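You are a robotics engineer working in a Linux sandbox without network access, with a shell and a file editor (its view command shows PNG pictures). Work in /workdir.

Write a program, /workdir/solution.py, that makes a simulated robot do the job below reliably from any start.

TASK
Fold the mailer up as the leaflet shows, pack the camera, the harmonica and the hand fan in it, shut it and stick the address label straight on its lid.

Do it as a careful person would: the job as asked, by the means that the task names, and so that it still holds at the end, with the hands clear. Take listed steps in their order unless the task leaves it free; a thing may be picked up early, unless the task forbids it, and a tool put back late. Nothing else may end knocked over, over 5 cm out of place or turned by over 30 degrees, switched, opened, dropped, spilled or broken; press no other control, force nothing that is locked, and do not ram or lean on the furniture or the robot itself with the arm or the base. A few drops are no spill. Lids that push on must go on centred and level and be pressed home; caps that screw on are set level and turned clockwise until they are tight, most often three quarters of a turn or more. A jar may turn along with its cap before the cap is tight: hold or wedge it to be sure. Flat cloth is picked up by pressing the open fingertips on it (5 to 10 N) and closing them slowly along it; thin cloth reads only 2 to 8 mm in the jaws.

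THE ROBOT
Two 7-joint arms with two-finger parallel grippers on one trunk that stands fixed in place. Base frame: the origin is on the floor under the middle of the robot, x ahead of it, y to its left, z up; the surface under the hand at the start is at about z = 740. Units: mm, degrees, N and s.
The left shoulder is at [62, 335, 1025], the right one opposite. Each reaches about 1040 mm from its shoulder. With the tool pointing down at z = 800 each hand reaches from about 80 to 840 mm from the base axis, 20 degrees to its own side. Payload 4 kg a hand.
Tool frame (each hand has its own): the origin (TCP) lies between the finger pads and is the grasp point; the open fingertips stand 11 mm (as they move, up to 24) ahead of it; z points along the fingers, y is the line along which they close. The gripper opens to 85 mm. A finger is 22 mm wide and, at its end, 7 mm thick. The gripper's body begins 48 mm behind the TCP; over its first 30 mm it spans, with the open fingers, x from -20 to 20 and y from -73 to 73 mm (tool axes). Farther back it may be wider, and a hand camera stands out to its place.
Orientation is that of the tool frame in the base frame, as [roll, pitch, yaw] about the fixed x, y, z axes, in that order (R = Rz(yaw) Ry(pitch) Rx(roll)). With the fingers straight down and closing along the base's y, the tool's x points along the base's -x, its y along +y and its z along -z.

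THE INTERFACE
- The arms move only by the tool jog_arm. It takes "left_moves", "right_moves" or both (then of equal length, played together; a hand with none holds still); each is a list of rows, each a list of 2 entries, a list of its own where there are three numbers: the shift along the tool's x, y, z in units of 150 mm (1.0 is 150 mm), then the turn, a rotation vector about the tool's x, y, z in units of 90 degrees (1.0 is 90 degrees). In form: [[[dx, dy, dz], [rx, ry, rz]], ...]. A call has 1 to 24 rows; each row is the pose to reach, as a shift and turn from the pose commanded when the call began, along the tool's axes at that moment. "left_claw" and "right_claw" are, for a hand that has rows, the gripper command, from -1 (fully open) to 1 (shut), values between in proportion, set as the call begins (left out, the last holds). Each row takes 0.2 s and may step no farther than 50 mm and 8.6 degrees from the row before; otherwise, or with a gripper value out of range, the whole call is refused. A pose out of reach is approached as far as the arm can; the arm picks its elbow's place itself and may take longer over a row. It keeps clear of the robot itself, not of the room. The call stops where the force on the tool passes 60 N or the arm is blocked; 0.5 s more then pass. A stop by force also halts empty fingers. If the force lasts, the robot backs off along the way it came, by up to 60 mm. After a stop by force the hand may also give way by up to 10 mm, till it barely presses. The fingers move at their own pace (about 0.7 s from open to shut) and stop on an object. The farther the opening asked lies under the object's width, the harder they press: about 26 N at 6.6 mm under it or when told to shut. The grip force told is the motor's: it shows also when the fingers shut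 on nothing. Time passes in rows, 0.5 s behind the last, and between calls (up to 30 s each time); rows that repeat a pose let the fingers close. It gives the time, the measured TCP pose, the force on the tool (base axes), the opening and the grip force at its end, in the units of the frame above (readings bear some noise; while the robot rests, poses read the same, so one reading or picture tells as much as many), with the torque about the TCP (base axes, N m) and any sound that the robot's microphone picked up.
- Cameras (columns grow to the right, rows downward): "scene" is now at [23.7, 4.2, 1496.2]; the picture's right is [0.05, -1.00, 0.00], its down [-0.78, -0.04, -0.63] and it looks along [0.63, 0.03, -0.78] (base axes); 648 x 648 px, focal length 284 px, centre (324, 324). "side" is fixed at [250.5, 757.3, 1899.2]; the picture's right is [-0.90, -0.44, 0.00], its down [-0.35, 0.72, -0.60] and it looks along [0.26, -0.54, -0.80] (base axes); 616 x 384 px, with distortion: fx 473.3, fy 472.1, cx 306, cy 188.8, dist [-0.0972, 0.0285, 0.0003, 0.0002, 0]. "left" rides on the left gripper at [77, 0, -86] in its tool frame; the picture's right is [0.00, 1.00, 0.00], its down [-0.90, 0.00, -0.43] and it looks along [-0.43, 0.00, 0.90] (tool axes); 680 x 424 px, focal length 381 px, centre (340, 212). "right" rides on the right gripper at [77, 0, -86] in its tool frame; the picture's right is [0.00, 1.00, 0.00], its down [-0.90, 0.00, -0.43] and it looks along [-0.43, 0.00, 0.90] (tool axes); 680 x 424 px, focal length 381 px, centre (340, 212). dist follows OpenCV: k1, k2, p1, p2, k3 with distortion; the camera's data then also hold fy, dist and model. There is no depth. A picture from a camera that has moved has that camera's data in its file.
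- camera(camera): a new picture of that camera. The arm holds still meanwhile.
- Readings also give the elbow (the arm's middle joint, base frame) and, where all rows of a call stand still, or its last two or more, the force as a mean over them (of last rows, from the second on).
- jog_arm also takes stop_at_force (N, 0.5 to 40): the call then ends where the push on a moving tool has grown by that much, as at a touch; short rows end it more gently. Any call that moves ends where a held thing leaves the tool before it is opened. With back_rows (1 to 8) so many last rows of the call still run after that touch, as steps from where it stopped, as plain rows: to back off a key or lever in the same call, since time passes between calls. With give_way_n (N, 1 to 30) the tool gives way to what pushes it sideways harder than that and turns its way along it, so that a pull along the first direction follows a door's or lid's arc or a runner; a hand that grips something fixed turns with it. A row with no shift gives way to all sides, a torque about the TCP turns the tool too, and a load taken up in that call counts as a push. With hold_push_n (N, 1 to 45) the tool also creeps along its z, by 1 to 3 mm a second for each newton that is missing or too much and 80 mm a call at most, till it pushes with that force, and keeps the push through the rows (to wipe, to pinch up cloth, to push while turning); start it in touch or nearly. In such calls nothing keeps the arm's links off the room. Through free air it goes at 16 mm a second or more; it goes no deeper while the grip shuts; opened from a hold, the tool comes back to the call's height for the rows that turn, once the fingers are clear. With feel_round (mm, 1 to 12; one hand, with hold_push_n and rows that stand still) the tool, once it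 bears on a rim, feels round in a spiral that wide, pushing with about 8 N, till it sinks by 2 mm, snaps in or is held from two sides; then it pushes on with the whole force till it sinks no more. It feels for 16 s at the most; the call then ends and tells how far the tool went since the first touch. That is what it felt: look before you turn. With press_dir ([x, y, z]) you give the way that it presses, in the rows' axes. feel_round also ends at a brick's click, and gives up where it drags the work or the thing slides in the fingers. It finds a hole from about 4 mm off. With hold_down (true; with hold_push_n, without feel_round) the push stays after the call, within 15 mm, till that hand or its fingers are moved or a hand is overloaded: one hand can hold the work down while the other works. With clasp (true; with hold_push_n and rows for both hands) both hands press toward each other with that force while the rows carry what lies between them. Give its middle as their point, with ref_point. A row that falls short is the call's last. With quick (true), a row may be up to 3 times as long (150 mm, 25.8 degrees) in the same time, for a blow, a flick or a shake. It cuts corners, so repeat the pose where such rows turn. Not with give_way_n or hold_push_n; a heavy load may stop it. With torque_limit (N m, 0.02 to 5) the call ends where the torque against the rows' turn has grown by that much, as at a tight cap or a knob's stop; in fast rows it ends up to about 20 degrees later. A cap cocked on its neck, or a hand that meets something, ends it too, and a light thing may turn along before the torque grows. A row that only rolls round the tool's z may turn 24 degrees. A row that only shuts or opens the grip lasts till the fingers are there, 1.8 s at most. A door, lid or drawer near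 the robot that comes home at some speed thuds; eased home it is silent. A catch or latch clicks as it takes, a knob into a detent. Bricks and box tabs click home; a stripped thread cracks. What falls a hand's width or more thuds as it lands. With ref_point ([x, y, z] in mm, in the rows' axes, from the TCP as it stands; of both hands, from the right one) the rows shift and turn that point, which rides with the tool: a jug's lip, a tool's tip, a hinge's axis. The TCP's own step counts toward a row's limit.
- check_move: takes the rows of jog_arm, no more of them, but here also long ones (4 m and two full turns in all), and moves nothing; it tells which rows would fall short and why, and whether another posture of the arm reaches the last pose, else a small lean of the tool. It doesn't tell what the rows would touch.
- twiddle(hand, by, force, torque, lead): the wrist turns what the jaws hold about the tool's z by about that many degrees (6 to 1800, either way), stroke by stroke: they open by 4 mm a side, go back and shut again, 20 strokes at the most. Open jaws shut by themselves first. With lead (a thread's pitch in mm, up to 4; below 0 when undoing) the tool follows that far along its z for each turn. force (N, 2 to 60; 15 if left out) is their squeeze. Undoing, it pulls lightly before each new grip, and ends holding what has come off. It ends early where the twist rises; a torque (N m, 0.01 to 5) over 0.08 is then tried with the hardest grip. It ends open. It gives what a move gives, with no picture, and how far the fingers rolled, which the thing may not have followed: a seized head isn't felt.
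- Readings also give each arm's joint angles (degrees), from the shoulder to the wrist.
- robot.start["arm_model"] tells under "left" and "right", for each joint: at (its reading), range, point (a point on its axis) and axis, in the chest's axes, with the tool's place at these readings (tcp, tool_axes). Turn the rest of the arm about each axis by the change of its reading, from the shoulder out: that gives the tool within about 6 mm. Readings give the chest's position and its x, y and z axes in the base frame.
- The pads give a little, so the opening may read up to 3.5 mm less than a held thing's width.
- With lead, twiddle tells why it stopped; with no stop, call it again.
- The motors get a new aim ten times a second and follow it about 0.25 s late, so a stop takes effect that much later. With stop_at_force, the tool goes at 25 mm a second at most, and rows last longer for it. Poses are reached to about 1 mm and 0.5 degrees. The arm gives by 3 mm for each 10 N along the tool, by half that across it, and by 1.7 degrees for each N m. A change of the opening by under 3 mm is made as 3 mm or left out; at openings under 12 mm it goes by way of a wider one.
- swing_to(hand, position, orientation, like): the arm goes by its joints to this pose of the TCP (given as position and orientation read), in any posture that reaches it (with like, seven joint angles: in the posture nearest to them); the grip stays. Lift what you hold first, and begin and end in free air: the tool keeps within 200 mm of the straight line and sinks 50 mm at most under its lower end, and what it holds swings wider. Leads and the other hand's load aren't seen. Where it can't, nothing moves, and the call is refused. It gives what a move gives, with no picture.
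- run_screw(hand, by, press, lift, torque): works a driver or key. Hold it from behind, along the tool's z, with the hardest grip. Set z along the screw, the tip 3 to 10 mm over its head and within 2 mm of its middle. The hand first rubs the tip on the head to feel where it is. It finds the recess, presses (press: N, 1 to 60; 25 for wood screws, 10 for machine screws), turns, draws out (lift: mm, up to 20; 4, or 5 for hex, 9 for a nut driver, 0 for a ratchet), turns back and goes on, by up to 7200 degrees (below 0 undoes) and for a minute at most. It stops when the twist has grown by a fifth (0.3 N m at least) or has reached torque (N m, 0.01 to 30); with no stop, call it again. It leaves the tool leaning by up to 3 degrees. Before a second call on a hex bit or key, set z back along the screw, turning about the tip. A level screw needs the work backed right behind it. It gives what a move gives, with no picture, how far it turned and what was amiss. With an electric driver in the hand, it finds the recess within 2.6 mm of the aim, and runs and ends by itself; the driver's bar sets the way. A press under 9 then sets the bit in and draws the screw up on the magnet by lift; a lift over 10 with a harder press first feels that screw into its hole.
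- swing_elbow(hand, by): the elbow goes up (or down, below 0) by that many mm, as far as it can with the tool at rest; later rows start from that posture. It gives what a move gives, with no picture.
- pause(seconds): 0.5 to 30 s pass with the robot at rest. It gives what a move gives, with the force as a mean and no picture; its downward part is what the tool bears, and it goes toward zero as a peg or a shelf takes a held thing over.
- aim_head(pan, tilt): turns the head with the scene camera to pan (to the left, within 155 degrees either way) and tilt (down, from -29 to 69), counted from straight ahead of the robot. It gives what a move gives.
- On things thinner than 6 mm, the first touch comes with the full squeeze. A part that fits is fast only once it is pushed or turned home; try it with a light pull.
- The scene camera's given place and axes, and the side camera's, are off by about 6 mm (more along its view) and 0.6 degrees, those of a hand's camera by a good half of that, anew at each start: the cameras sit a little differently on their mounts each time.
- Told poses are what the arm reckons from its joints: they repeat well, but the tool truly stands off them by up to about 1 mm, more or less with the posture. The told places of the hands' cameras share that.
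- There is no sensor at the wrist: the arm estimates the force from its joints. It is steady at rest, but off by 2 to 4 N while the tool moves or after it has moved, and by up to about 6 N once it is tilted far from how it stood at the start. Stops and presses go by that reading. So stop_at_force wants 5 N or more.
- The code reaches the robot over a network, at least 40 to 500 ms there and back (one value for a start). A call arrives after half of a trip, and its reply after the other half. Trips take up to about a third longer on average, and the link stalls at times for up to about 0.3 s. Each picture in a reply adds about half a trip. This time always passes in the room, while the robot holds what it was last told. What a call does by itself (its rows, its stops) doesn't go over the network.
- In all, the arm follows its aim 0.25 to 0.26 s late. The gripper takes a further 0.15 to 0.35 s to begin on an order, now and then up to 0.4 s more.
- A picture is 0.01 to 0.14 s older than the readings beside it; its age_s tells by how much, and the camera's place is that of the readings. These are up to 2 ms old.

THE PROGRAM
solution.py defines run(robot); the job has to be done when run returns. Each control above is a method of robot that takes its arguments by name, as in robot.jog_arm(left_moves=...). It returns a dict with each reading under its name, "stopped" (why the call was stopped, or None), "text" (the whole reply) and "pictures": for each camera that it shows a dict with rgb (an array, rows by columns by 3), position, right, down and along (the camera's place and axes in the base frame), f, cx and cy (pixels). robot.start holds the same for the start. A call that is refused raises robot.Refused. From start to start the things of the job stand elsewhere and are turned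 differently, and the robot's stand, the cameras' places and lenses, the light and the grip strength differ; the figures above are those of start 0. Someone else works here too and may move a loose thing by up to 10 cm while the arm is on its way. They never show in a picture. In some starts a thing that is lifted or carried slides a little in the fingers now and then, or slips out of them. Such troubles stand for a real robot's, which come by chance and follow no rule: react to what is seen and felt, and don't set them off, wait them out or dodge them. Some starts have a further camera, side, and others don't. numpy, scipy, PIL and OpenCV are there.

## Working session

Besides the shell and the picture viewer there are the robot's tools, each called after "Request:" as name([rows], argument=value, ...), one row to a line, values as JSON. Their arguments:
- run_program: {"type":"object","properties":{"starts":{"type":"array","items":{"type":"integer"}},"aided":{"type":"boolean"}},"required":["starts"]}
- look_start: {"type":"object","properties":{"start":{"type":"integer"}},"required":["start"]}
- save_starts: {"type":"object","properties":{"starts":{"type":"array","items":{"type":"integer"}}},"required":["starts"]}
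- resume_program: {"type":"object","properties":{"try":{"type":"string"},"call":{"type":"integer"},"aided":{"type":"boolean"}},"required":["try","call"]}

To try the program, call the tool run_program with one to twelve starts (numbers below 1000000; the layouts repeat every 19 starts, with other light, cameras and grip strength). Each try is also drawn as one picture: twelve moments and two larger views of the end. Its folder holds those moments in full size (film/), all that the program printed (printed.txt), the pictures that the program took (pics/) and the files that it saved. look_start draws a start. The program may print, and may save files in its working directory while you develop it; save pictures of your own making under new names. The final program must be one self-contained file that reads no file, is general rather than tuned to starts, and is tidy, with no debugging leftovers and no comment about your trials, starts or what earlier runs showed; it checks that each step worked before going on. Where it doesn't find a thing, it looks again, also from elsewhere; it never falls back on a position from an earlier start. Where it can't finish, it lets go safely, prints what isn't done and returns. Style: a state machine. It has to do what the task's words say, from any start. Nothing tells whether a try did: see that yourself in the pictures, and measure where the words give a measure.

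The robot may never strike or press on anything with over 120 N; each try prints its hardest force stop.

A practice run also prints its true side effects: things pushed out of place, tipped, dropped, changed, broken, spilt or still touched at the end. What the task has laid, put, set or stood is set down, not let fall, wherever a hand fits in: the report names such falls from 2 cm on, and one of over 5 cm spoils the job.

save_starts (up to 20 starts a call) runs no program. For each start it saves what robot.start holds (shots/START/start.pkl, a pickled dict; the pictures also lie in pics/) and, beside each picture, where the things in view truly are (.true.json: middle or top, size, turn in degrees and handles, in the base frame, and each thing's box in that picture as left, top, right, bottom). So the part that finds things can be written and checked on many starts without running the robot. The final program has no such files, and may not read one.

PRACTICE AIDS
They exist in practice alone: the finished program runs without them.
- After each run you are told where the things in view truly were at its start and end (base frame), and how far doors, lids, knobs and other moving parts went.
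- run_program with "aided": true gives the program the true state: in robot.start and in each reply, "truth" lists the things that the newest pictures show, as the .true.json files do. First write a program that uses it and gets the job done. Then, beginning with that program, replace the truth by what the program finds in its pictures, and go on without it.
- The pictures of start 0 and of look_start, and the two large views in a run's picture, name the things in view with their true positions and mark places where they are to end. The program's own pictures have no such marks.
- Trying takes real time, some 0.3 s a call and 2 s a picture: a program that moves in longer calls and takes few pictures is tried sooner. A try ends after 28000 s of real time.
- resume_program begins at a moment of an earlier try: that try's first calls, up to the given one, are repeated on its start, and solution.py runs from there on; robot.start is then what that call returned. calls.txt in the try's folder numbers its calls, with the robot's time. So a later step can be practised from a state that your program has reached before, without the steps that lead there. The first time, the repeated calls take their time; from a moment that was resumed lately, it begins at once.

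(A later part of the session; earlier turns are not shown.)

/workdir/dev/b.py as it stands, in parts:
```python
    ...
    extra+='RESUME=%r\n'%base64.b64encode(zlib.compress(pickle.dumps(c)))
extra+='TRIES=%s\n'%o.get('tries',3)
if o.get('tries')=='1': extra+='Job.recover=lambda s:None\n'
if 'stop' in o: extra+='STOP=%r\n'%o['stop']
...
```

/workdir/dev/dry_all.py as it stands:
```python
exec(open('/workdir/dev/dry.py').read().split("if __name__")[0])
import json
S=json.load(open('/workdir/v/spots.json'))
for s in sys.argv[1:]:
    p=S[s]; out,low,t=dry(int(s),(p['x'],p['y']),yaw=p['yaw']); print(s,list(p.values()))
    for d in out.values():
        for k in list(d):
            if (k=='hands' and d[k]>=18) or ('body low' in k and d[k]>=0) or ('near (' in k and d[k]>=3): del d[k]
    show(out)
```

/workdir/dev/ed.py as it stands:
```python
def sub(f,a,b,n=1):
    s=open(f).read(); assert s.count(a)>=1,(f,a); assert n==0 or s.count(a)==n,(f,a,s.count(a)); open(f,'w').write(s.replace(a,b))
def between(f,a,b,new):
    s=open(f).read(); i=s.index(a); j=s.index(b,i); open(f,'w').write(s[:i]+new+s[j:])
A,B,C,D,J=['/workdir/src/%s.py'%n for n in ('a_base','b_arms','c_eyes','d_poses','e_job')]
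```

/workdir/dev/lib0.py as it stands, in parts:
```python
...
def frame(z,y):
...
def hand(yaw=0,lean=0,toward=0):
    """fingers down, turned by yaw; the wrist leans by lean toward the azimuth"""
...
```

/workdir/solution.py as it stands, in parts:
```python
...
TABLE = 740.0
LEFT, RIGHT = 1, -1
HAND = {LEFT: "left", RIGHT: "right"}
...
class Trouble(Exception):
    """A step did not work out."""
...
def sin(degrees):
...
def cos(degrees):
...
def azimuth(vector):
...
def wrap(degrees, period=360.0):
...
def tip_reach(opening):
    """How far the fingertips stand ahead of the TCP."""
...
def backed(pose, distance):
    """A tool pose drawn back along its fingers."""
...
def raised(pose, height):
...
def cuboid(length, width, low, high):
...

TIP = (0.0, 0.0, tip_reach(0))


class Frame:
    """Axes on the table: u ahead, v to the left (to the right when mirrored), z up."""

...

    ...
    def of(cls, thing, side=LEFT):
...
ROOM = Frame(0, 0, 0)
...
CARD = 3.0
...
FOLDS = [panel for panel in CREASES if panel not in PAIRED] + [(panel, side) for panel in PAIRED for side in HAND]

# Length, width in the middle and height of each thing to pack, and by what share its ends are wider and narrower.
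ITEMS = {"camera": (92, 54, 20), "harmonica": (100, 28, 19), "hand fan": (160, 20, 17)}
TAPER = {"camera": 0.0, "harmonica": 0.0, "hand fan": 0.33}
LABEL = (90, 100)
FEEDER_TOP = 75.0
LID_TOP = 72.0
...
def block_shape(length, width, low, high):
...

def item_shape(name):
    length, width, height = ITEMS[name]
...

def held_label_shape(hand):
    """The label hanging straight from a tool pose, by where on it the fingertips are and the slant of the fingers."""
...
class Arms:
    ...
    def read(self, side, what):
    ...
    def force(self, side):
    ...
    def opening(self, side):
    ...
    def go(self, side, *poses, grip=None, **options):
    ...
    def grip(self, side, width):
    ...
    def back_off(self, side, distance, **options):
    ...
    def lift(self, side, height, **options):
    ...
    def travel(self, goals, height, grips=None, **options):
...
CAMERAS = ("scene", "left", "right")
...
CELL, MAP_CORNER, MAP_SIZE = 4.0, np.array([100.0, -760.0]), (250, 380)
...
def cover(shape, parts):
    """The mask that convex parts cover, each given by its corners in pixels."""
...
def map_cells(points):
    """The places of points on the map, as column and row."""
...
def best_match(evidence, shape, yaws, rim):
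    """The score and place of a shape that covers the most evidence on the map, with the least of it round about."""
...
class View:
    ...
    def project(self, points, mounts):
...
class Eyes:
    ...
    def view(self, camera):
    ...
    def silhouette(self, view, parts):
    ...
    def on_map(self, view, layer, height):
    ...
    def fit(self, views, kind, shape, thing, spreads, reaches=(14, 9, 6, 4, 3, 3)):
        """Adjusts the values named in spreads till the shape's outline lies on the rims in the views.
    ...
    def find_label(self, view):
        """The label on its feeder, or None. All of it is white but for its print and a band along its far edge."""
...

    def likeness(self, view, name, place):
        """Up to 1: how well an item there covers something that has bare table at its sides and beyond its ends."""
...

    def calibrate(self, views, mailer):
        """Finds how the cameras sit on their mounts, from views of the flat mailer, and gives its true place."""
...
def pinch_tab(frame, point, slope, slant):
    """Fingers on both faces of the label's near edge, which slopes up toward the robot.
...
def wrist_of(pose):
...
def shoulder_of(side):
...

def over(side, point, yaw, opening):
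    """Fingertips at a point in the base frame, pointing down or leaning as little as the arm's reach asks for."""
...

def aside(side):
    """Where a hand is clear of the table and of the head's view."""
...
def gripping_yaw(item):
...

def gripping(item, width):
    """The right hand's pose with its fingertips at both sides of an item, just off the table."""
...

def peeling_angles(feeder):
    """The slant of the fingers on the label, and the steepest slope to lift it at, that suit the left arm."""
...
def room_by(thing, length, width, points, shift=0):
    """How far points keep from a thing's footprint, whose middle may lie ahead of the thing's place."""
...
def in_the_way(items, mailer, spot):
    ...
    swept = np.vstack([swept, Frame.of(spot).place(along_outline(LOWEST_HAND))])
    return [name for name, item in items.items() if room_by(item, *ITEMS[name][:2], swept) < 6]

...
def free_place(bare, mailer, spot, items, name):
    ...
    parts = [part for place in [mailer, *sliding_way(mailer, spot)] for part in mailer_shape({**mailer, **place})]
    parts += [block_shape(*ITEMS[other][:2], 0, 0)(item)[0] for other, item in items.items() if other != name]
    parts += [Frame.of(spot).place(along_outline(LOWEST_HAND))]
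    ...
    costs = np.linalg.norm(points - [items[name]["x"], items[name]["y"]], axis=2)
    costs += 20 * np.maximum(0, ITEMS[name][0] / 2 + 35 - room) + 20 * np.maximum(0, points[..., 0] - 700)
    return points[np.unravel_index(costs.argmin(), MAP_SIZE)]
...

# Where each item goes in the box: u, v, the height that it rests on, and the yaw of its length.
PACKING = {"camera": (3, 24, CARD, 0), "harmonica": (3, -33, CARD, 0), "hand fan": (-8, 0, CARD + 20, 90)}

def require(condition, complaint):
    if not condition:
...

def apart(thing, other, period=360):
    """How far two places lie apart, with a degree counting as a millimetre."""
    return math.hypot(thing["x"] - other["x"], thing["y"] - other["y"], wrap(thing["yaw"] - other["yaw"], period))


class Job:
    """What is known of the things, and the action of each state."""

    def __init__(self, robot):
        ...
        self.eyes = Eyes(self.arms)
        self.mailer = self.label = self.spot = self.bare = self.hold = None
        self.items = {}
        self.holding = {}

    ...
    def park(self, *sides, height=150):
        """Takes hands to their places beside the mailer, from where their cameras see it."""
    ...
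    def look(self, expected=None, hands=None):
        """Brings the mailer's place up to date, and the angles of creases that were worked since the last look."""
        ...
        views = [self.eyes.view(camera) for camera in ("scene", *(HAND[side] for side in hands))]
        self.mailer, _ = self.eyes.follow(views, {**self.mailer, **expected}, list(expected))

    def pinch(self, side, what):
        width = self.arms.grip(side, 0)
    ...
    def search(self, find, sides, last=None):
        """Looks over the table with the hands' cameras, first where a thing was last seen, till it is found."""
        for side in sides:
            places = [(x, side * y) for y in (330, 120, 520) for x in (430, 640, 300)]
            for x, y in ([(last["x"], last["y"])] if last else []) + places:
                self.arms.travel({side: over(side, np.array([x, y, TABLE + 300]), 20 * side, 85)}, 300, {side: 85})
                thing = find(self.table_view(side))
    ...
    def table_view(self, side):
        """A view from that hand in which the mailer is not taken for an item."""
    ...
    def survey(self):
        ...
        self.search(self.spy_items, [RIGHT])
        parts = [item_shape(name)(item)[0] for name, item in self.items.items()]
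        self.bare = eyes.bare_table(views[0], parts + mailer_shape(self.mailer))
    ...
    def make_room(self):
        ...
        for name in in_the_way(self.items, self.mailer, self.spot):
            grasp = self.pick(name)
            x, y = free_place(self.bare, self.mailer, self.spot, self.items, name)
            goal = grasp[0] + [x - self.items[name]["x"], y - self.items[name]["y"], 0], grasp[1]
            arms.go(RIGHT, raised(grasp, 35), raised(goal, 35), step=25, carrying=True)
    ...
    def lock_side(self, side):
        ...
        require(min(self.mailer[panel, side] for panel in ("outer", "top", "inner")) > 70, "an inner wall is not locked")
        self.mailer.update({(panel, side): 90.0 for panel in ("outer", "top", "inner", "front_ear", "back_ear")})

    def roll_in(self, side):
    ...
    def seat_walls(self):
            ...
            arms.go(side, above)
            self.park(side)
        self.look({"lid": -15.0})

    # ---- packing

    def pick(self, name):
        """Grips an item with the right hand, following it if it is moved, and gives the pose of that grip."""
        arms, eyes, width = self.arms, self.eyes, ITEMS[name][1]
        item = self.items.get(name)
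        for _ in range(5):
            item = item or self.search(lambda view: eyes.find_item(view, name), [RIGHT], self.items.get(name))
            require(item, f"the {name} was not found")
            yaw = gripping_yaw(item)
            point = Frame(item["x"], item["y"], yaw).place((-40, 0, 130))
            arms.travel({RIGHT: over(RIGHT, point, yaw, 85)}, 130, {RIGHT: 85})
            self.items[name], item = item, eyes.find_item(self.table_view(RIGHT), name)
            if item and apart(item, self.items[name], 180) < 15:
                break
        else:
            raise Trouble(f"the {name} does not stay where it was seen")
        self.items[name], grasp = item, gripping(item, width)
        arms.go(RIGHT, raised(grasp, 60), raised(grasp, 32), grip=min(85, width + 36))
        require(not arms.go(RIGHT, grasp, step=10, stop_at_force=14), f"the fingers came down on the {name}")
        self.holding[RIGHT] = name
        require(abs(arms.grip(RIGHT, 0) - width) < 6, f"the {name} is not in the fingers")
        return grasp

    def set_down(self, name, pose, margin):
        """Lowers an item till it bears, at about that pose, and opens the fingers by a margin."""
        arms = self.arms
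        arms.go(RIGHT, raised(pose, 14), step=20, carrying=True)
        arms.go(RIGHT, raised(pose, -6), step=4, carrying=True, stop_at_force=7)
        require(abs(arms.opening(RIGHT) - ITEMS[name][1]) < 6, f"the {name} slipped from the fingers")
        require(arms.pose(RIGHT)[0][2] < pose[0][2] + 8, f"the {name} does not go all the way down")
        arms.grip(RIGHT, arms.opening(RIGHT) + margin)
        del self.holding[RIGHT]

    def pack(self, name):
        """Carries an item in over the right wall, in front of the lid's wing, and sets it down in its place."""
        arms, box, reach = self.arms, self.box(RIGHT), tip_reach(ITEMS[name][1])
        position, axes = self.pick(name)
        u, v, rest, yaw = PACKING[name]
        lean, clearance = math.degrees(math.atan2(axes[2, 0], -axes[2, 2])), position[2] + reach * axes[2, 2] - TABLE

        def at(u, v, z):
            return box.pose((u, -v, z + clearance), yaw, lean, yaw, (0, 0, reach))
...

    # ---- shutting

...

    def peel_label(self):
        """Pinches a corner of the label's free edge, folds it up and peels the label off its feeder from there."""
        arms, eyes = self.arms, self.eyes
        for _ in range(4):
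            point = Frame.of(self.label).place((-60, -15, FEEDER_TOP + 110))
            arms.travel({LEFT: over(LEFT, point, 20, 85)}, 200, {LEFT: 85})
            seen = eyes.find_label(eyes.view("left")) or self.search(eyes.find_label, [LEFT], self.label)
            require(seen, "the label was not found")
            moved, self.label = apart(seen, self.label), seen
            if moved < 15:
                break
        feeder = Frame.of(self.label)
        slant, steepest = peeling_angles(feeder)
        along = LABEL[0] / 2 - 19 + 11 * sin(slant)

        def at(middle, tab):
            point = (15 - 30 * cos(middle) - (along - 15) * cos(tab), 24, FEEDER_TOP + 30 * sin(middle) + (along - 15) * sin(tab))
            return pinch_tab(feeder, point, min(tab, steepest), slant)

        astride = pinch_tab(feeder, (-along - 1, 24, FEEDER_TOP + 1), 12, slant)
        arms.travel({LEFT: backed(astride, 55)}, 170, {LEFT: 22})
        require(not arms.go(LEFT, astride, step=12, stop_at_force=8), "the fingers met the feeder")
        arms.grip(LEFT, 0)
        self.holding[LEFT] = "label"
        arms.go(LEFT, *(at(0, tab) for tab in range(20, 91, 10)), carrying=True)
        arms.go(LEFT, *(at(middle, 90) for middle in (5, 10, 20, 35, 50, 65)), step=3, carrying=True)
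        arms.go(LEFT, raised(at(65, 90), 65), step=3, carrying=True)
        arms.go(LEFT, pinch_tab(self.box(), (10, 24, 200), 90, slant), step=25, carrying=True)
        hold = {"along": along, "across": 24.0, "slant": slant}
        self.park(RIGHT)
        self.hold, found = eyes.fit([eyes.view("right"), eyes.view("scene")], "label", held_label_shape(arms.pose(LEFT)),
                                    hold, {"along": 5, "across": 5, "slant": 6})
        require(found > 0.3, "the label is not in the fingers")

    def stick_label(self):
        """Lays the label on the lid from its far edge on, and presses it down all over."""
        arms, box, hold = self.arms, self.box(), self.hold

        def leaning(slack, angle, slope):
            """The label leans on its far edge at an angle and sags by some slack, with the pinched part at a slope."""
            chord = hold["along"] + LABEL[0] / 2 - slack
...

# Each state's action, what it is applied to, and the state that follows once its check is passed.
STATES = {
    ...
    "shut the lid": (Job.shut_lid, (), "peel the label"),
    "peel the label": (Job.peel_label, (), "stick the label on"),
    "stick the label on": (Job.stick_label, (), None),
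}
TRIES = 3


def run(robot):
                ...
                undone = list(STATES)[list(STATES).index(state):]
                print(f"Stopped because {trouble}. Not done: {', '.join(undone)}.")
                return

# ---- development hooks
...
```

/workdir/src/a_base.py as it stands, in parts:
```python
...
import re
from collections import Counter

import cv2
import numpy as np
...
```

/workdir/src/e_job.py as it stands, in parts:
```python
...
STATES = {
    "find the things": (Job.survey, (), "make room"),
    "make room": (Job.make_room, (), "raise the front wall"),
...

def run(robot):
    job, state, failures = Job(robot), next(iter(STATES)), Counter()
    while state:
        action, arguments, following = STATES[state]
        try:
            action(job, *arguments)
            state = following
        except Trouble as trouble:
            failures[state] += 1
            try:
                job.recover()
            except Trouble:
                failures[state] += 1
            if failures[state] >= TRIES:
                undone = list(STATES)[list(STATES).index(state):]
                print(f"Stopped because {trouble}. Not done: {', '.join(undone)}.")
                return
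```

```bash
cd /workdir; python3 - <<'E'
exec(open('dev/ed.py').read())
# ---- base
between(A,"# Length, width in the middle and height of each thing","LABEL = (90, 100)",
'''# The ways that each item can lie: length, width in the middle, height, and the share by which it widens to its end.
ITEMS = {
    name: [dict(zip(("length", "width", "height", "taper"), size)) for size in sizes] for name, sizes in {
        "camera": [(92, 54, 20, 0.0)],
        "harmonica": [(100, 28, 19, 0.0), (100, 19, 28, 0.0)],
        "hand fan": [(160, 20, 17, 0.33), (160, 20, 17, -0.33)],
    }.items()
}
''')
between(A,"def item_shape(name):","def held_label_shape",
'''def item_shape(item):
    corners = cuboid(item["length"], item["width"], 0, item["height"])
    corners[:, 1] *= 1 + item["taper"] * np.sign(corners[:, 0])
    return [Frame.of(item).place(corners)]


''')
sub(A,'''class Frame:
    """Axes on''','''def apart(thing, other, period=360):
    """How far two places lie apart, with a degree counting as a millimetre."""
    return math.hypot(thing["x"] - other["x"], thing["y"] - other["y"], wrap(thing["yaw"] - other["yaw"], period))


class Frame:
    """Axes on''')
between(J,"def apart(thing","class Job:","")
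sub(A,'''TIP = (0.0, 0.0, tip_reach(0))

''','''TIP = (0.0, 0.0, tip_reach(0))
# Where a hand's camera sits and the way it looks, in the tool's frame.
LENS, SIGHT = np.array([77.0, 0.0, -86.0]), np.array([-0.43, 0.0, 0.9])

''')
# ---- eyes
between(C,"    def likeness(self","    def calibrate(",
'''    def likeness(self, view, item):
        """Up to 1: how well the item covers something that has bare table at its sides and beyond its ends."""
        length, width = item["length"], item["width"]
        sizes = ((length + 10, width + 14), (length + 32, width / 2), (length, width + 36))
        blocks = [item_shape(item)] + [block_shape(*size, 0, item["height"])(item) for size in sizes]
        body, margin, ends, sides = (self.silhouette(view, block) > 0 for block in blocks)
        parts = [np.nan_to_num(view.other[mask], nan=0.2) for mask in (body, ends & ~margin, sides & ~margin)]
        return float(np.dot([part.sum() / max(1, len(part)) for part in parts], [1, -1, -1]))

    def match_item(self, view, name, rough):
        """The likeness and the place of the item that fits best at a rough place and is in full view."""
        matches = [(0.0, None)]
        for size in ITEMS[name]:
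            item = self.fit([view], "item", item_shape, {**rough, **size}, {"x": 8, "y": 8, "yaw": 6}, (10, 6, 4, 3, 3))[0]
            corners = view.project(item_shape({**item, "length": item["length"] + 32})[0], self.mounts)
            if corners.min() >= 0 and np.all(corners < view.size[::-1]):
                matches.append((self.likeness(view, item), item))
        return max(matches, key=lambda match: match[0])

    def find_item(self, view, name, expected=None):
        """An item lying on the table, or None. Less evidence will do at the place where it is expected."""
        if expected:
            likeness, item = self.match_item(view, name, expected)
            if likeness > 0.6 and apart(item, expected, 180) < 15:
                return item
        length, width, height, _ = ITEMS[name][0].values()
        evidence = np.nan_to_num(self.on_map(view, 2 * view.other - 1, height / 2))
        matches = [(0.76, None)]
        for _ in range(4):
            score, rough = best_match(evidence, block_shape(length + 6, width + 6, 0, 0), range(-90, 90, 6), 14)
            if score < 0.35:
                break
            matches.append(self.match_item(view, name, rough))
            evidence *= 1 - cover(MAP_SIZE, [map_cells(block_shape(length + 20, width + 20, 0, 0)(rough)[0])])
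        return max(matches, key=lambda match: match[0])[1]

''')
# ---- poses
between(D,"def over(side","def aside(",
'''def over(side, point, yaw, ref):
    """The tool's point ref at a point on the table, with the fingers leaning as little as the arm's reach asks for."""
    toward = azimuth(shoulder_of(side) - ROOM.place(point))
    for lean in range(0, 45, 2):
        pose = ROOM.pose(point, yaw, lean, toward, ref)
        if np.linalg.norm(wrist_of(pose) - shoulder_of(side)) < 700:
            break
    return pose


def watching(side, point, yaw, distance):
    """That hand's camera looking straight at a point."""
    return over(side, point, yaw, LENS + distance * SIGHT)


''')
between(D,"def gripping(item","def peeling_angles",
'''def gripping(item):
    """The right hand's pose with its fingertips at both sides of an item, just off the table."""
    pose = over(RIGHT, (item["x"], item["y"], 50), gripping_yaw(item), (0, 0, tip_reach(item["width"])))
    return raised(pose, 3 - 50 + np.abs(pose[1][2, :2]) @ [11, item["width"] / 2 + 7])


''')
sub(D,"room_by(item, *ITEMS[name][:2], swept)",'room_by(item, item["length"], item["width"], swept)')
sub(D,"[block_shape(*ITEMS[other][:2], 0, 0)(item)[0] for other","[item_shape(item)[0] for other")
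sub(D,"ITEMS[name][0] / 2 + 35",'items[name]["length"] / 2 + 35')
# ---- job
between(J,"# Where each item goes","def require",
'''# Where each item goes in the box: u, v, the yaw of its length, and the items that it lies on.
PACKING = {"camera": (3, 24, 0, ()), "harmonica": (3, -33, 0, ()), "hand fan": (-8, 0, 90, ("camera", "harmonica"))}


''')
sub(J,'''        self.mailer = self.label = self.spot = self.bare = self.hold = None
        self.items = {}
''','''        self.mailer = self.label = self.spot = self.bare = self.grasp = self.hold = None
        self.items = {}
        self.locked = {}
''')
sub(J,'''list(expected))
''','''list(expected))
        self.mailer.update(self.locked)
''')
sub(J,'''for x in (430, 640, 300)]''','''for x in (540, 750, 400)]''')
sub(J,'''over(side, np.array([x, y, TABLE + 300]), 20 * side, 85)}, 300, {side: 85})''','''watching(side, (x, y, 0), 20 * side, 440)}, 300, {side: 85})''')
sub(J,"[item_shape(name)(item)[0] for name, item in self.items.items()]","[item_shape(item)[0] for item in self.items.values()]")
sub(J,'''            grasp = self.pick(name)
            x, y = free''','''            self.pick(name)
            grasp = self.grasp
            x, y = free''')
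sub(J,'''        self.mailer.update({(panel, side): 90.0 for panel in ("outer", "top", "inner", "front_ear", "back_ear")})
''','''        self.locked.update({(panel, side): 90.0 for panel in ("outer", "top", "inner", "front_ear", "back_ear")})
        self.mailer.update(self.locked)
''')
sub(J,'''            self.park(side)
        self.look({"lid": -15.0})
''','''            self.park(side)
        self.locked.update(front=90.0, back=90.0)
        self.look({"lid": -15.0})
''')
between(J,"    def pick(self","    # ---- shutting",
'''    def pick(self, name):
        """Grips an item with the right hand, following it if it is moved."""
        arms, eyes = self.arms, self.eyes
        item = self.items.get(name)
        for _ in range(6):
            item = item or self.search(lambda view: eyes.find_item(view, name), [RIGHT], self.items.get(name))
            require(item, f"the {name} was not found")
            arms.travel({RIGHT: watching(RIGHT, (item["x"], item["y"], 0), gripping_yaw(item), 260)}, 110, {RIGHT: 85})
            self.items[name], item = item, eyes.find_item(self.table_view(RIGHT), name, item)
            if item and apart(item, self.items[name], 180) < 15:
                self.items[name], self.grasp = item, gripping(item)
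                arms.go(RIGHT, raised(self.grasp, 65), raised(self.grasp, 40), grip=min(85, item["width"] + 38))
                if eyes.likeness(self.table_view(RIGHT), item) > 0.45:
                    break
        else:
            raise Trouble(f"the {name} does not stay where it was seen")
        require(not arms.go(RIGHT, self.grasp, step=10, stop_at_force=14), f"the fingers came down on the {name}")
        width = arms.grip(RIGHT, 0)
        item.update(min(ITEMS[name], key=lambda size: abs(size["width"] - width)), taper=item["taper"])
        if not self.has(name):
            arms.grip(RIGHT, 85)
            raise Trouble(f"the {name} is not in the fingers")
        self.holding[RIGHT] = name

    def has(self, name):
        """Whether the fingers stand as far apart as that item is wide, or the label thick."""
        if name == "label":
            return 0.15 < self.arms.opening(LEFT) < 1.5
        return abs(self.arms.opening(RIGHT) - self.items[name]["width"]) < 6

    def set_down(self, name, pose, margin):
        """Lowers an item till it bears, at about that pose, and opens the fingers by a margin."""
        arms = self.arms
        arms.go(RIGHT, raised(pose, 14), step=20, carrying=True)
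        arms.go(RIGHT, raised(pose, -6), step=4, carrying=True, stop_at_force=7)
        require(self.has(name), f"the {name} slipped from the fingers")
        require(arms.pose(RIGHT)[0][2] < pose[0][2] + 8, f"the {name} does not go all the way down")
        arms.grip(RIGHT, arms.opening(RIGHT) + margin)
        del self.holding[RIGHT]

    def pack(self, name):
        """Carries an item in over the right wall, in front of the lid's wing, and sets it down in its place."""
        self.pick(name)
        arms, box, reach = self.arms, self.box(RIGHT), tip_reach(self.items[name]["width"])
        (position, axes), (u, v, yaw, below) = self.grasp, PACKING[name]
        rest = CARD + max((self.items[other]["height"] for other in below), default=0)
        lean, clearance = math.degrees(math.atan2(axes[2, 0], -axes[2, 2])), position[2] + reach * axes[2, 2] - TABLE

        def at(u, v, z):
            return box.pose((u, -v, z + clearance), yaw, lean, yaw, (0, 0, reach))

        gate, above = at(u - 45, -250, 105), [at(u - 20, v, 105), at(u, v, 80)]
        arms.lift(RIGHT, 50, carrying=True)
        arms.travel({RIGHT: gate}, 80, carrying=True)
        arms.go(RIGHT, *above, carrying=True)
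        self.set_down(name, at(u, v, rest), 9)
        arms.go(RIGHT, *above[::-1], gate)
        self.look()

''')
between(J,"    def peel_label(self","# Each state's action",
'''    def peel_label(self):
        """Pinches a corner of the label's free edge, folds it up and peels the label off its feeder from there."""
        arms, eyes = self.arms, self.eyes
        if LEFT in self.holding:
            return
        for _ in range(4):
            arms.travel({LEFT: watching(LEFT, (self.label["x"], self.label["y"], FEEDER_TOP), 20, 250)}, 200, {LEFT: 85})
            seen = eyes.find_label(eyes.view("left")) or self.search(eyes.find_label, [LEFT], self.label)
            require(seen, "the label was not found")
            moved, self.label = apart(seen, self.label), seen
            if moved < 15:
                break
        feeder = Frame.of(self.label)
        require(np.linalg.norm(feeder.origin - self.box().origin) > 160, "the label is not on its feeder")
        slant, steepest = peeling_angles(feeder)
        for depth in (19, 14, 9):
            along = LABEL[0] / 2 - depth + 11 * sin(slant)
            astride = pinch_tab(feeder, (-along - 1, 24, FEEDER_TOP + 1), 12, slant)
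            arms.travel({LEFT: backed(astride, 55)}, 170 if depth == 19 else 0, {LEFT: 22})
            if not arms.go(LEFT, astride, step=12, stop_at_force=7):
                break
        else:
            raise Trouble("the fingers met the feeder")
        arms.grip(LEFT, 0)
        require(self.has("label"), "the label is not in the fingers")
        self.holding[LEFT], self.hold = "label", {"along": along, "across": 24.0, "slant": slant}

        def at(middle, tab):
            point = (15 - 30 * cos(middle) - (along - 15) * cos(tab), 24, FEEDER_TOP + 30 * sin(middle) + (along - 15) * sin(tab))
            return pinch_tab(feeder, point, min(tab, steepest), slant)

        arms.go(LEFT, *(at(0, tab) for tab in range(20, 91, 10)), carrying=True)
        arms.go(LEFT, *(at(middle, 90) for middle in (5, 10, 20, 35, 50, 65)), step=3, carrying=True)
        arms.go(LEFT, raised(at(65, 90), 65), step=3, carrying=True)

    def on_label(self, v, height):
        """The right fingertips over the far part of the label, leaning away from the left hand."""
        return self.box(RIGHT).pose((33, v, LID_TOP + height), 0, 30, 80)

    def lay_label(self):
        """Sees how the label hangs, lays its far half straight on the lid and holds that down."""
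        arms, eyes, box = self.arms, self.eyes, self.box()
        arms.go(LEFT, pinch_tab(box, (10, 24, 200), 90, self.hold["slant"]), step=25, carrying=True)
        self.park(RIGHT)
        views, shape = [eyes.view("right"), eyes.view("scene")], held_label_shape(arms.pose(LEFT))
        hold, found = eyes.fit(views, "label", shape, self.hold, {"along": 5, "across": 5, "slant": 6})
        require(found > 0.3, "the label is not seen in the fingers")

        def leaning(slack, angle, slope):
            """The label leans on its far edge at an angle and sags by some slack, with the pinched part at a slope."""
            chord = hold["along"] + LABEL[0] / 2 - slack
            point = (LABEL[0] / 2 - chord * cos(angle), hold["across"], LID_TOP + chord * sin(angle))
            return pinch_tab(box, point, slope, hold["slant"])

        keys = ((-2, 63, 56), (-1, 52, 60), (3, 44, 72), (9, 38, 82), (17, 30, 90))
        arms.go(LEFT, raised(leaning(0, 63, 56), 25), step=15, carrying=True)
        arms.go(LEFT, *(leaning(*key) for key in keys), step=3)
        arms.travel({RIGHT: self.on_label(12, 35)}, 150, {RIGHT: 0})
        arms.go(RIGHT, self.on_label(12, 14), self.on_label(12, -6), step=4)
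        require(arms.force(RIGHT)[2] > 6, "the label is not held down")

    def press_label(self):
        """Lets the label go and presses it down all over."""
        arms = self.arms
        if self.holding.pop(LEFT, None):
            arms.grip(LEFT, 12)
            arms.back_off(LEFT, 60, step=6)
            self.park(LEFT, height=200)
            arms.lift(RIGHT, 35, step=10)
        self.see_stuck_label()
        label = Frame.of(self.label)
        arms.travel({RIGHT: label.pose((34, 0, LID_TOP + 30))}, 120, {RIGHT: 0})
        for u in (34, 12, -12, -34):
            depth = 6 + (34 - u) / 30
            heights = (12, 2, -depth, -depth, -depth, 12)
            for row in ((0, 21, 42), (-21, -42)):
                arms.go(RIGHT, *(label.pose((u, v, LID_TOP + height)) for v in row for height in heights))
        arms.lift(RIGHT, 60)
        self.see_stuck_label()
        require(self.mailer["lid"] > 79, "the lid does not stay shut")
        require(abs(self.label["yaw"] - self.mailer["yaw"]) < 6, "the label is not straight")

    def see_stuck_label(self):
        self.look({"lid": 90.0})
        views = [self.eyes.view(camera) for camera in CAMERAS]
        place, spreads = {name: self.mailer[name] for name in ("x", "y", "yaw")}, {"x": 15, "y": 15, "yaw": 8}
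        self.label, found = self.eyes.fit(views, "label", block_shape(*LABEL, LID_TOP, LID_TOP), place, spreads)
        require(found > 0.3, "the label is not flat on the lid")

    # ---- trouble

    def put_back(self, name):
        """Takes an item back to where it was picked up."""
        self.arms.travel({RIGHT: raised(self.grasp, 35)}, 115, carrying=True)
        self.set_down(name, self.grasp, 30)

    def recover(self):
        """Puts an item back, lets go of all but the label, draws the hands clear and looks at the mailer anew."""
        arms = self.arms
        arms.aim = {side: arms.pose(side) for side in HAND}
        for side in HAND:
            held = self.holding.get(side)
            if held == "label" and self.has(held):
                arms.lift(side, 50, step=10)
                continue
            if held in ITEMS and self.has(held):
                self.put_back(held)
            if self.holding.pop(side, "base") != "base":
                arms.grip(side, min(85, arms.opening(side) + 30))
            arms.back_off(side, 70, step=20)
        if self.mailer:
            self.park(*(side for side in HAND if side not in self.holding), height=300)
            self.look({name: self.mailer[name] for name in FOLDS if name not in self.locked})


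''')
sub(J,'''    "peel the label": (Job.peel_label, (), "stick the label on"),
    "stick the label on": (Job.stick_label, (), None),
}
TRIES = 3
''','''    "peel the label": (Job.peel_label, (), "lay the label on"),
    "lay the label on": (Job.lay_label, (), "press the label down"),
    "press the label down": (Job.press_label, (), None),
}
# The state to go back to after trouble, where that is not the same one.
FALLBACKS = {"lay the label on": "peel the label"}
TRIES = 4
''')
sub(J,'''                return
''' if open(J).read().endswith('return\n') and False else '''Not done: {', '.join(undone)}.")
                return''','''Not done: {', '.join(undone)}.")
                return
            state = FALLBACKS.get(state, state)''')
E
sed -i "s/o.get('tries',3)/o.get('tries',4)/" dev/b.py; python3 dev/b.py; python3 -c "
import ast;ast.parse(open('solution.py').read())"; cat dev/t_items.py; cat dev/t_plan.py | head -30; grep -n "ITEMS\|item" dev/dry.py dev/mock.py dev/dry_all.py
```

```text
exec(open('/workdir/dev/off.py').read())
for run in sys.argv[1:]:
    run+='*'; cams,L=load(run); out=[]
    for e in cams:
        if e['camera']!='right' or e['right_grip_width']<80: continue
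        eyes,job=checkpoint(run,max(e['n'],40 if os.path.exists(glob.glob('/workdir/runs/'+run)[0]+'/ck_0000.pkl') and e['n']<40 else 0)); v=seen(eyes,e); o=[]
        for name in ITEMS:
            it=eyes.find_item(v,name); t=[t for t in e.get('truth',[]) if t['name']==name]
            if it and t: o.append('%s %.2f (%.0f %.0f %.0f)'%(name[:3],eyes.likeness(v,name,it),it['x']-t[0]['centre'][0],it['y']-t[0]['centre'][1],wrap(it['yaw']-t[0]['yaw'],180)))
            elif it: o.append('%s %.2f ?'%(name[:3],eyes.likeness(v,name,it)))
            elif t: o.append(name[:3]+' -')
        out.append('%d: '%e['n']+' '.join(o))
    print(run,' | '.join(out))
exec(open('/workdir/dev/dry.py').read().split("if __name__")[0])
import time,json
from PIL import Image
FOOT=[850,800,770,800,800,785,935,777,730,777,800,833,840,950,907,893,890,835,840]
ims=[]; S={}
for s in range(19):
    T=things(s); P=lambda n,o=0:{'x':T[n]['centre'][0],'y':T[n]['centre'][1],'yaw':T[n]['yaw']+o}
    blank={**dict.fromkeys(FOLDS,0.0),**P('mailer',90)}; label=P('address label',90)
    X=map_points(0); bare=(X[...,0]>EDGE[s])&(X[...,0]<FOOT[s])
    parts=[block_shape(*ITEMS[n][:2],0,0)(P(n))[0] for n in ITEMS]+[Frame.of(label).place(cuboid(118,120,0,0)+[38,0,0])]
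    parts=[np.vstack([p,p+(p-[20,0,740])*h/750*[1,1,0]]) for p,h in zip(parts,(20,20,20,80))]
    bare&=cover(MAP_SIZE,[map_cells(p) for p in parts[3:]])==0; items={n:P(n) for n in ITEMS}
    t=time.time(); spot=choose_spot(bare,blank,label,items); S[s]=spot
    print(s,list(spot.values()),'feeder %.0f'%room_by_feeder(label,Frame.of(spot).place(along_outline(LOW_HAND))),[(n,free_place(bare,blank,spot,items,n).tolist()) for n in in_the_way(items,blank,spot)],end=' | ')
    im=np.dstack([bare*120]*3).astype('u1')
    im[...,0]+=(cover(MAP_SIZE,[map_cells(p) for p in mailer_shape({**blank,**spot})])*130).astype('u1')
    im[...,2]+=(cover(MAP_SIZE,[map_cells(p) for p in mailer_shape(blank)])*90).astype('u1')
    im[...,1]+=(cover(MAP_SIZE,[map_cells(Frame.of(spot).place(along_outline(LOW_HAND)))])*90).astype('u1')
    im=np.ascontiguousarray(im[::-1,::-1][40:230,50:345]); cv2.putText(im,str(s),(5,20),0,.7,(255,255,0),2); ims.append(im)
ims.append(ims[0]*0); Image.fromarray(np.vstack([np.hstack(ims[i:i+4]) for i in range(0,20,4)])).save('/workdir/v/a.png'); json.dump(S,open('/workdir/v/spots.json','w')); print(time.time()-t)
dev/dry.py:9:GR={k:grid(cv2.convexHull(np.array([(u,s*v) for u,v in o for s in ((1,) if k in PAIRED else (1,-1))],'f4'))[:,0],6) for k,o in OUTLINES.items() if k!='top'}
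dev/dry.py:11:    return {(k,s):Frame.of(m,s).place(folded(k,g,{n:m[(n,s) if n in PAIRED else n] for n in CREASES})) for k,g in GR.items() for s in (HAND if k in PAIRED else [1])}
dev/dry.py:17:    e.follow=lambda v,b,w:(b,1); e.find_item=lambda v,n:P(n); e.fit=lambda v,k,s,t,sp:(t,1); e.bare_table=lambda *a:map_points(0)[...,0]>EDGE[layout]
dev/dry.py:20:    job.arms.opening=lambda s:(ITEMS[state[9:]][1] if state.startswith('pack') else ITEMS[job.holding[s]][1] if state=='make room' else 3) if m.W[HAND[s]]<1 else m.W[HAND[s]]
dev/dry.py:27:            for s,g in goals.items():
dev/dry.py:31:                    for key,q in Q.items():
dev/dry.py:42:    for state,(action,args,_) in STATES.items():
dev/dry.py:47:            for k,v in b.items(): flag(k,v,max if 'far' in k or 'ik' in k else min)
dev/dry.py:51:    for s,d in out.items():
dev/dry.py:52:        d={k:v for k,v in d.items() if not any(x in k for x in skip)}
dev/dry.py:53:        if d: print('  ',s,':',', '.join(f'{k} {v}' for k,v in d.items()))
```

```bash
cd /workdir; python3 - <<'E'
exec(open('dev/ed.py').read())
sub(J,'''        self.holding[LEFT], self.hold = "label", {"along": along, "across": 24.0, "slant": slant}
''','''        self.holding[LEFT], self.grasp, self.hold = "label", astride, {"along": along, "across": 24.0, "slant": slant}
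''')
between(J,"    def put_back(self","# Each state's action",
'''    def put_back(self, side, name):
        """Takes an item or the label back to where it was picked up."""
        self.arms.travel({side: raised(self.grasp, 35)}, 115 if name in ITEMS else 200, carrying=True)
        if name in ITEMS:
            self.set_down(name, self.grasp, 30)
        else:
            self.arms.go(side, raised(self.grasp, 5), step=10)

    def recover(self, for_good):
        """Lets go, draws the hands clear and looks at the mailer anew. The label is kept for another try."""
        arms = self.arms
        arms.aim = {side: arms.pose(side) for side in HAND}
        for side in HAND:
            held = self.holding.pop(side, "base")
            if held in (*ITEMS, "label") and self.has(held):
                if held == "label" and not for_good:
                    self.holding[side] = held
                    arms.lift(side, 50, step=10)
                    continue
                self.put_back(side, held)
            if held != "base":
                arms.grip(side, min(85, arms.opening(side) + 30))
            arms.back_off(side, 70, step=20)
        if self.mailer:
            self.park(*(side for side in HAND if side not in self.holding), height=300)
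            self.look({name: self.mailer[name] for name in FOLDS if name not in self.locked})


''')
sub(J,"        del self.holding[RIGHT]\n","        self.holding.pop(RIGHT, None)\n")
between(J,"def run(robot)","            state = FALLBACKS",
'''def run(robot):
    job, state, failures = Job(robot), next(iter(STATES)), Counter()
    while state:
        action, arguments, following = STATES[state]
        try:
            action(job, *arguments)
            state = following
        except Trouble as trouble:
            failures[state] += 1
            for_good = failures[state] == TRIES
            for _ in range(2):
                with suppress(Trouble):
                    job.recover(for_good)
                    break
            if for_good:
                undone = list(STATES)[list(STATES).index(state):]
                print(f"Stopped because {trouble}. Not done: {', '.join(undone)}.")
                return
''')
sub(A,"from collections import Counter\n","from collections import Counter\nfrom contextlib import suppress\n")
E
sed -i 's/Job.recover=lambda s:None/Job.recover=lambda s,f:None/' dev/b.py; python3 dev/b.py; tail -32 src/e_job.py
```

```text
    "fold the right wing": (Job.fold_wing, (RIGHT,), "fold the left wing"),
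    "fold the left wing": (Job.fold_wing, (LEFT,), "fold the tuck flap"),
    "fold the tuck flap": (Job.fold_flap, (), "shut the lid"),
    "shut the lid": (Job.shut_lid, (), "peel the label"),
    "peel the label": (Job.peel_label, (), "lay the label on"),
    "lay the label on": (Job.lay_label, (), "press the label down"),
    "press the label down": (Job.press_label, (), None),
}
# The state to go back to after trouble, where that is not the same one.
FALLBACKS = {"lay the label on": "peel the label"}
TRIES = 4


def run(robot):
    job, state, failures = Job(robot), next(iter(STATES)), Counter()
    while state:
        action, arguments, following = STATES[state]
        try:
            action(job, *arguments)
            state = following
        except Trouble as trouble:
            failures[state] += 1
            for_good = failures[state] == TRIES
            for _ in range(2):
                with suppress(Trouble):
                    job.recover(for_good)
                    break
            if for_good:
                undone = list(STATES)[list(STATES).index(state):]
                print(f"Stopped because {trouble}. Not done: {', '.join(undone)}.")
                return
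            state = FALLBACKS.get(state, state)
```

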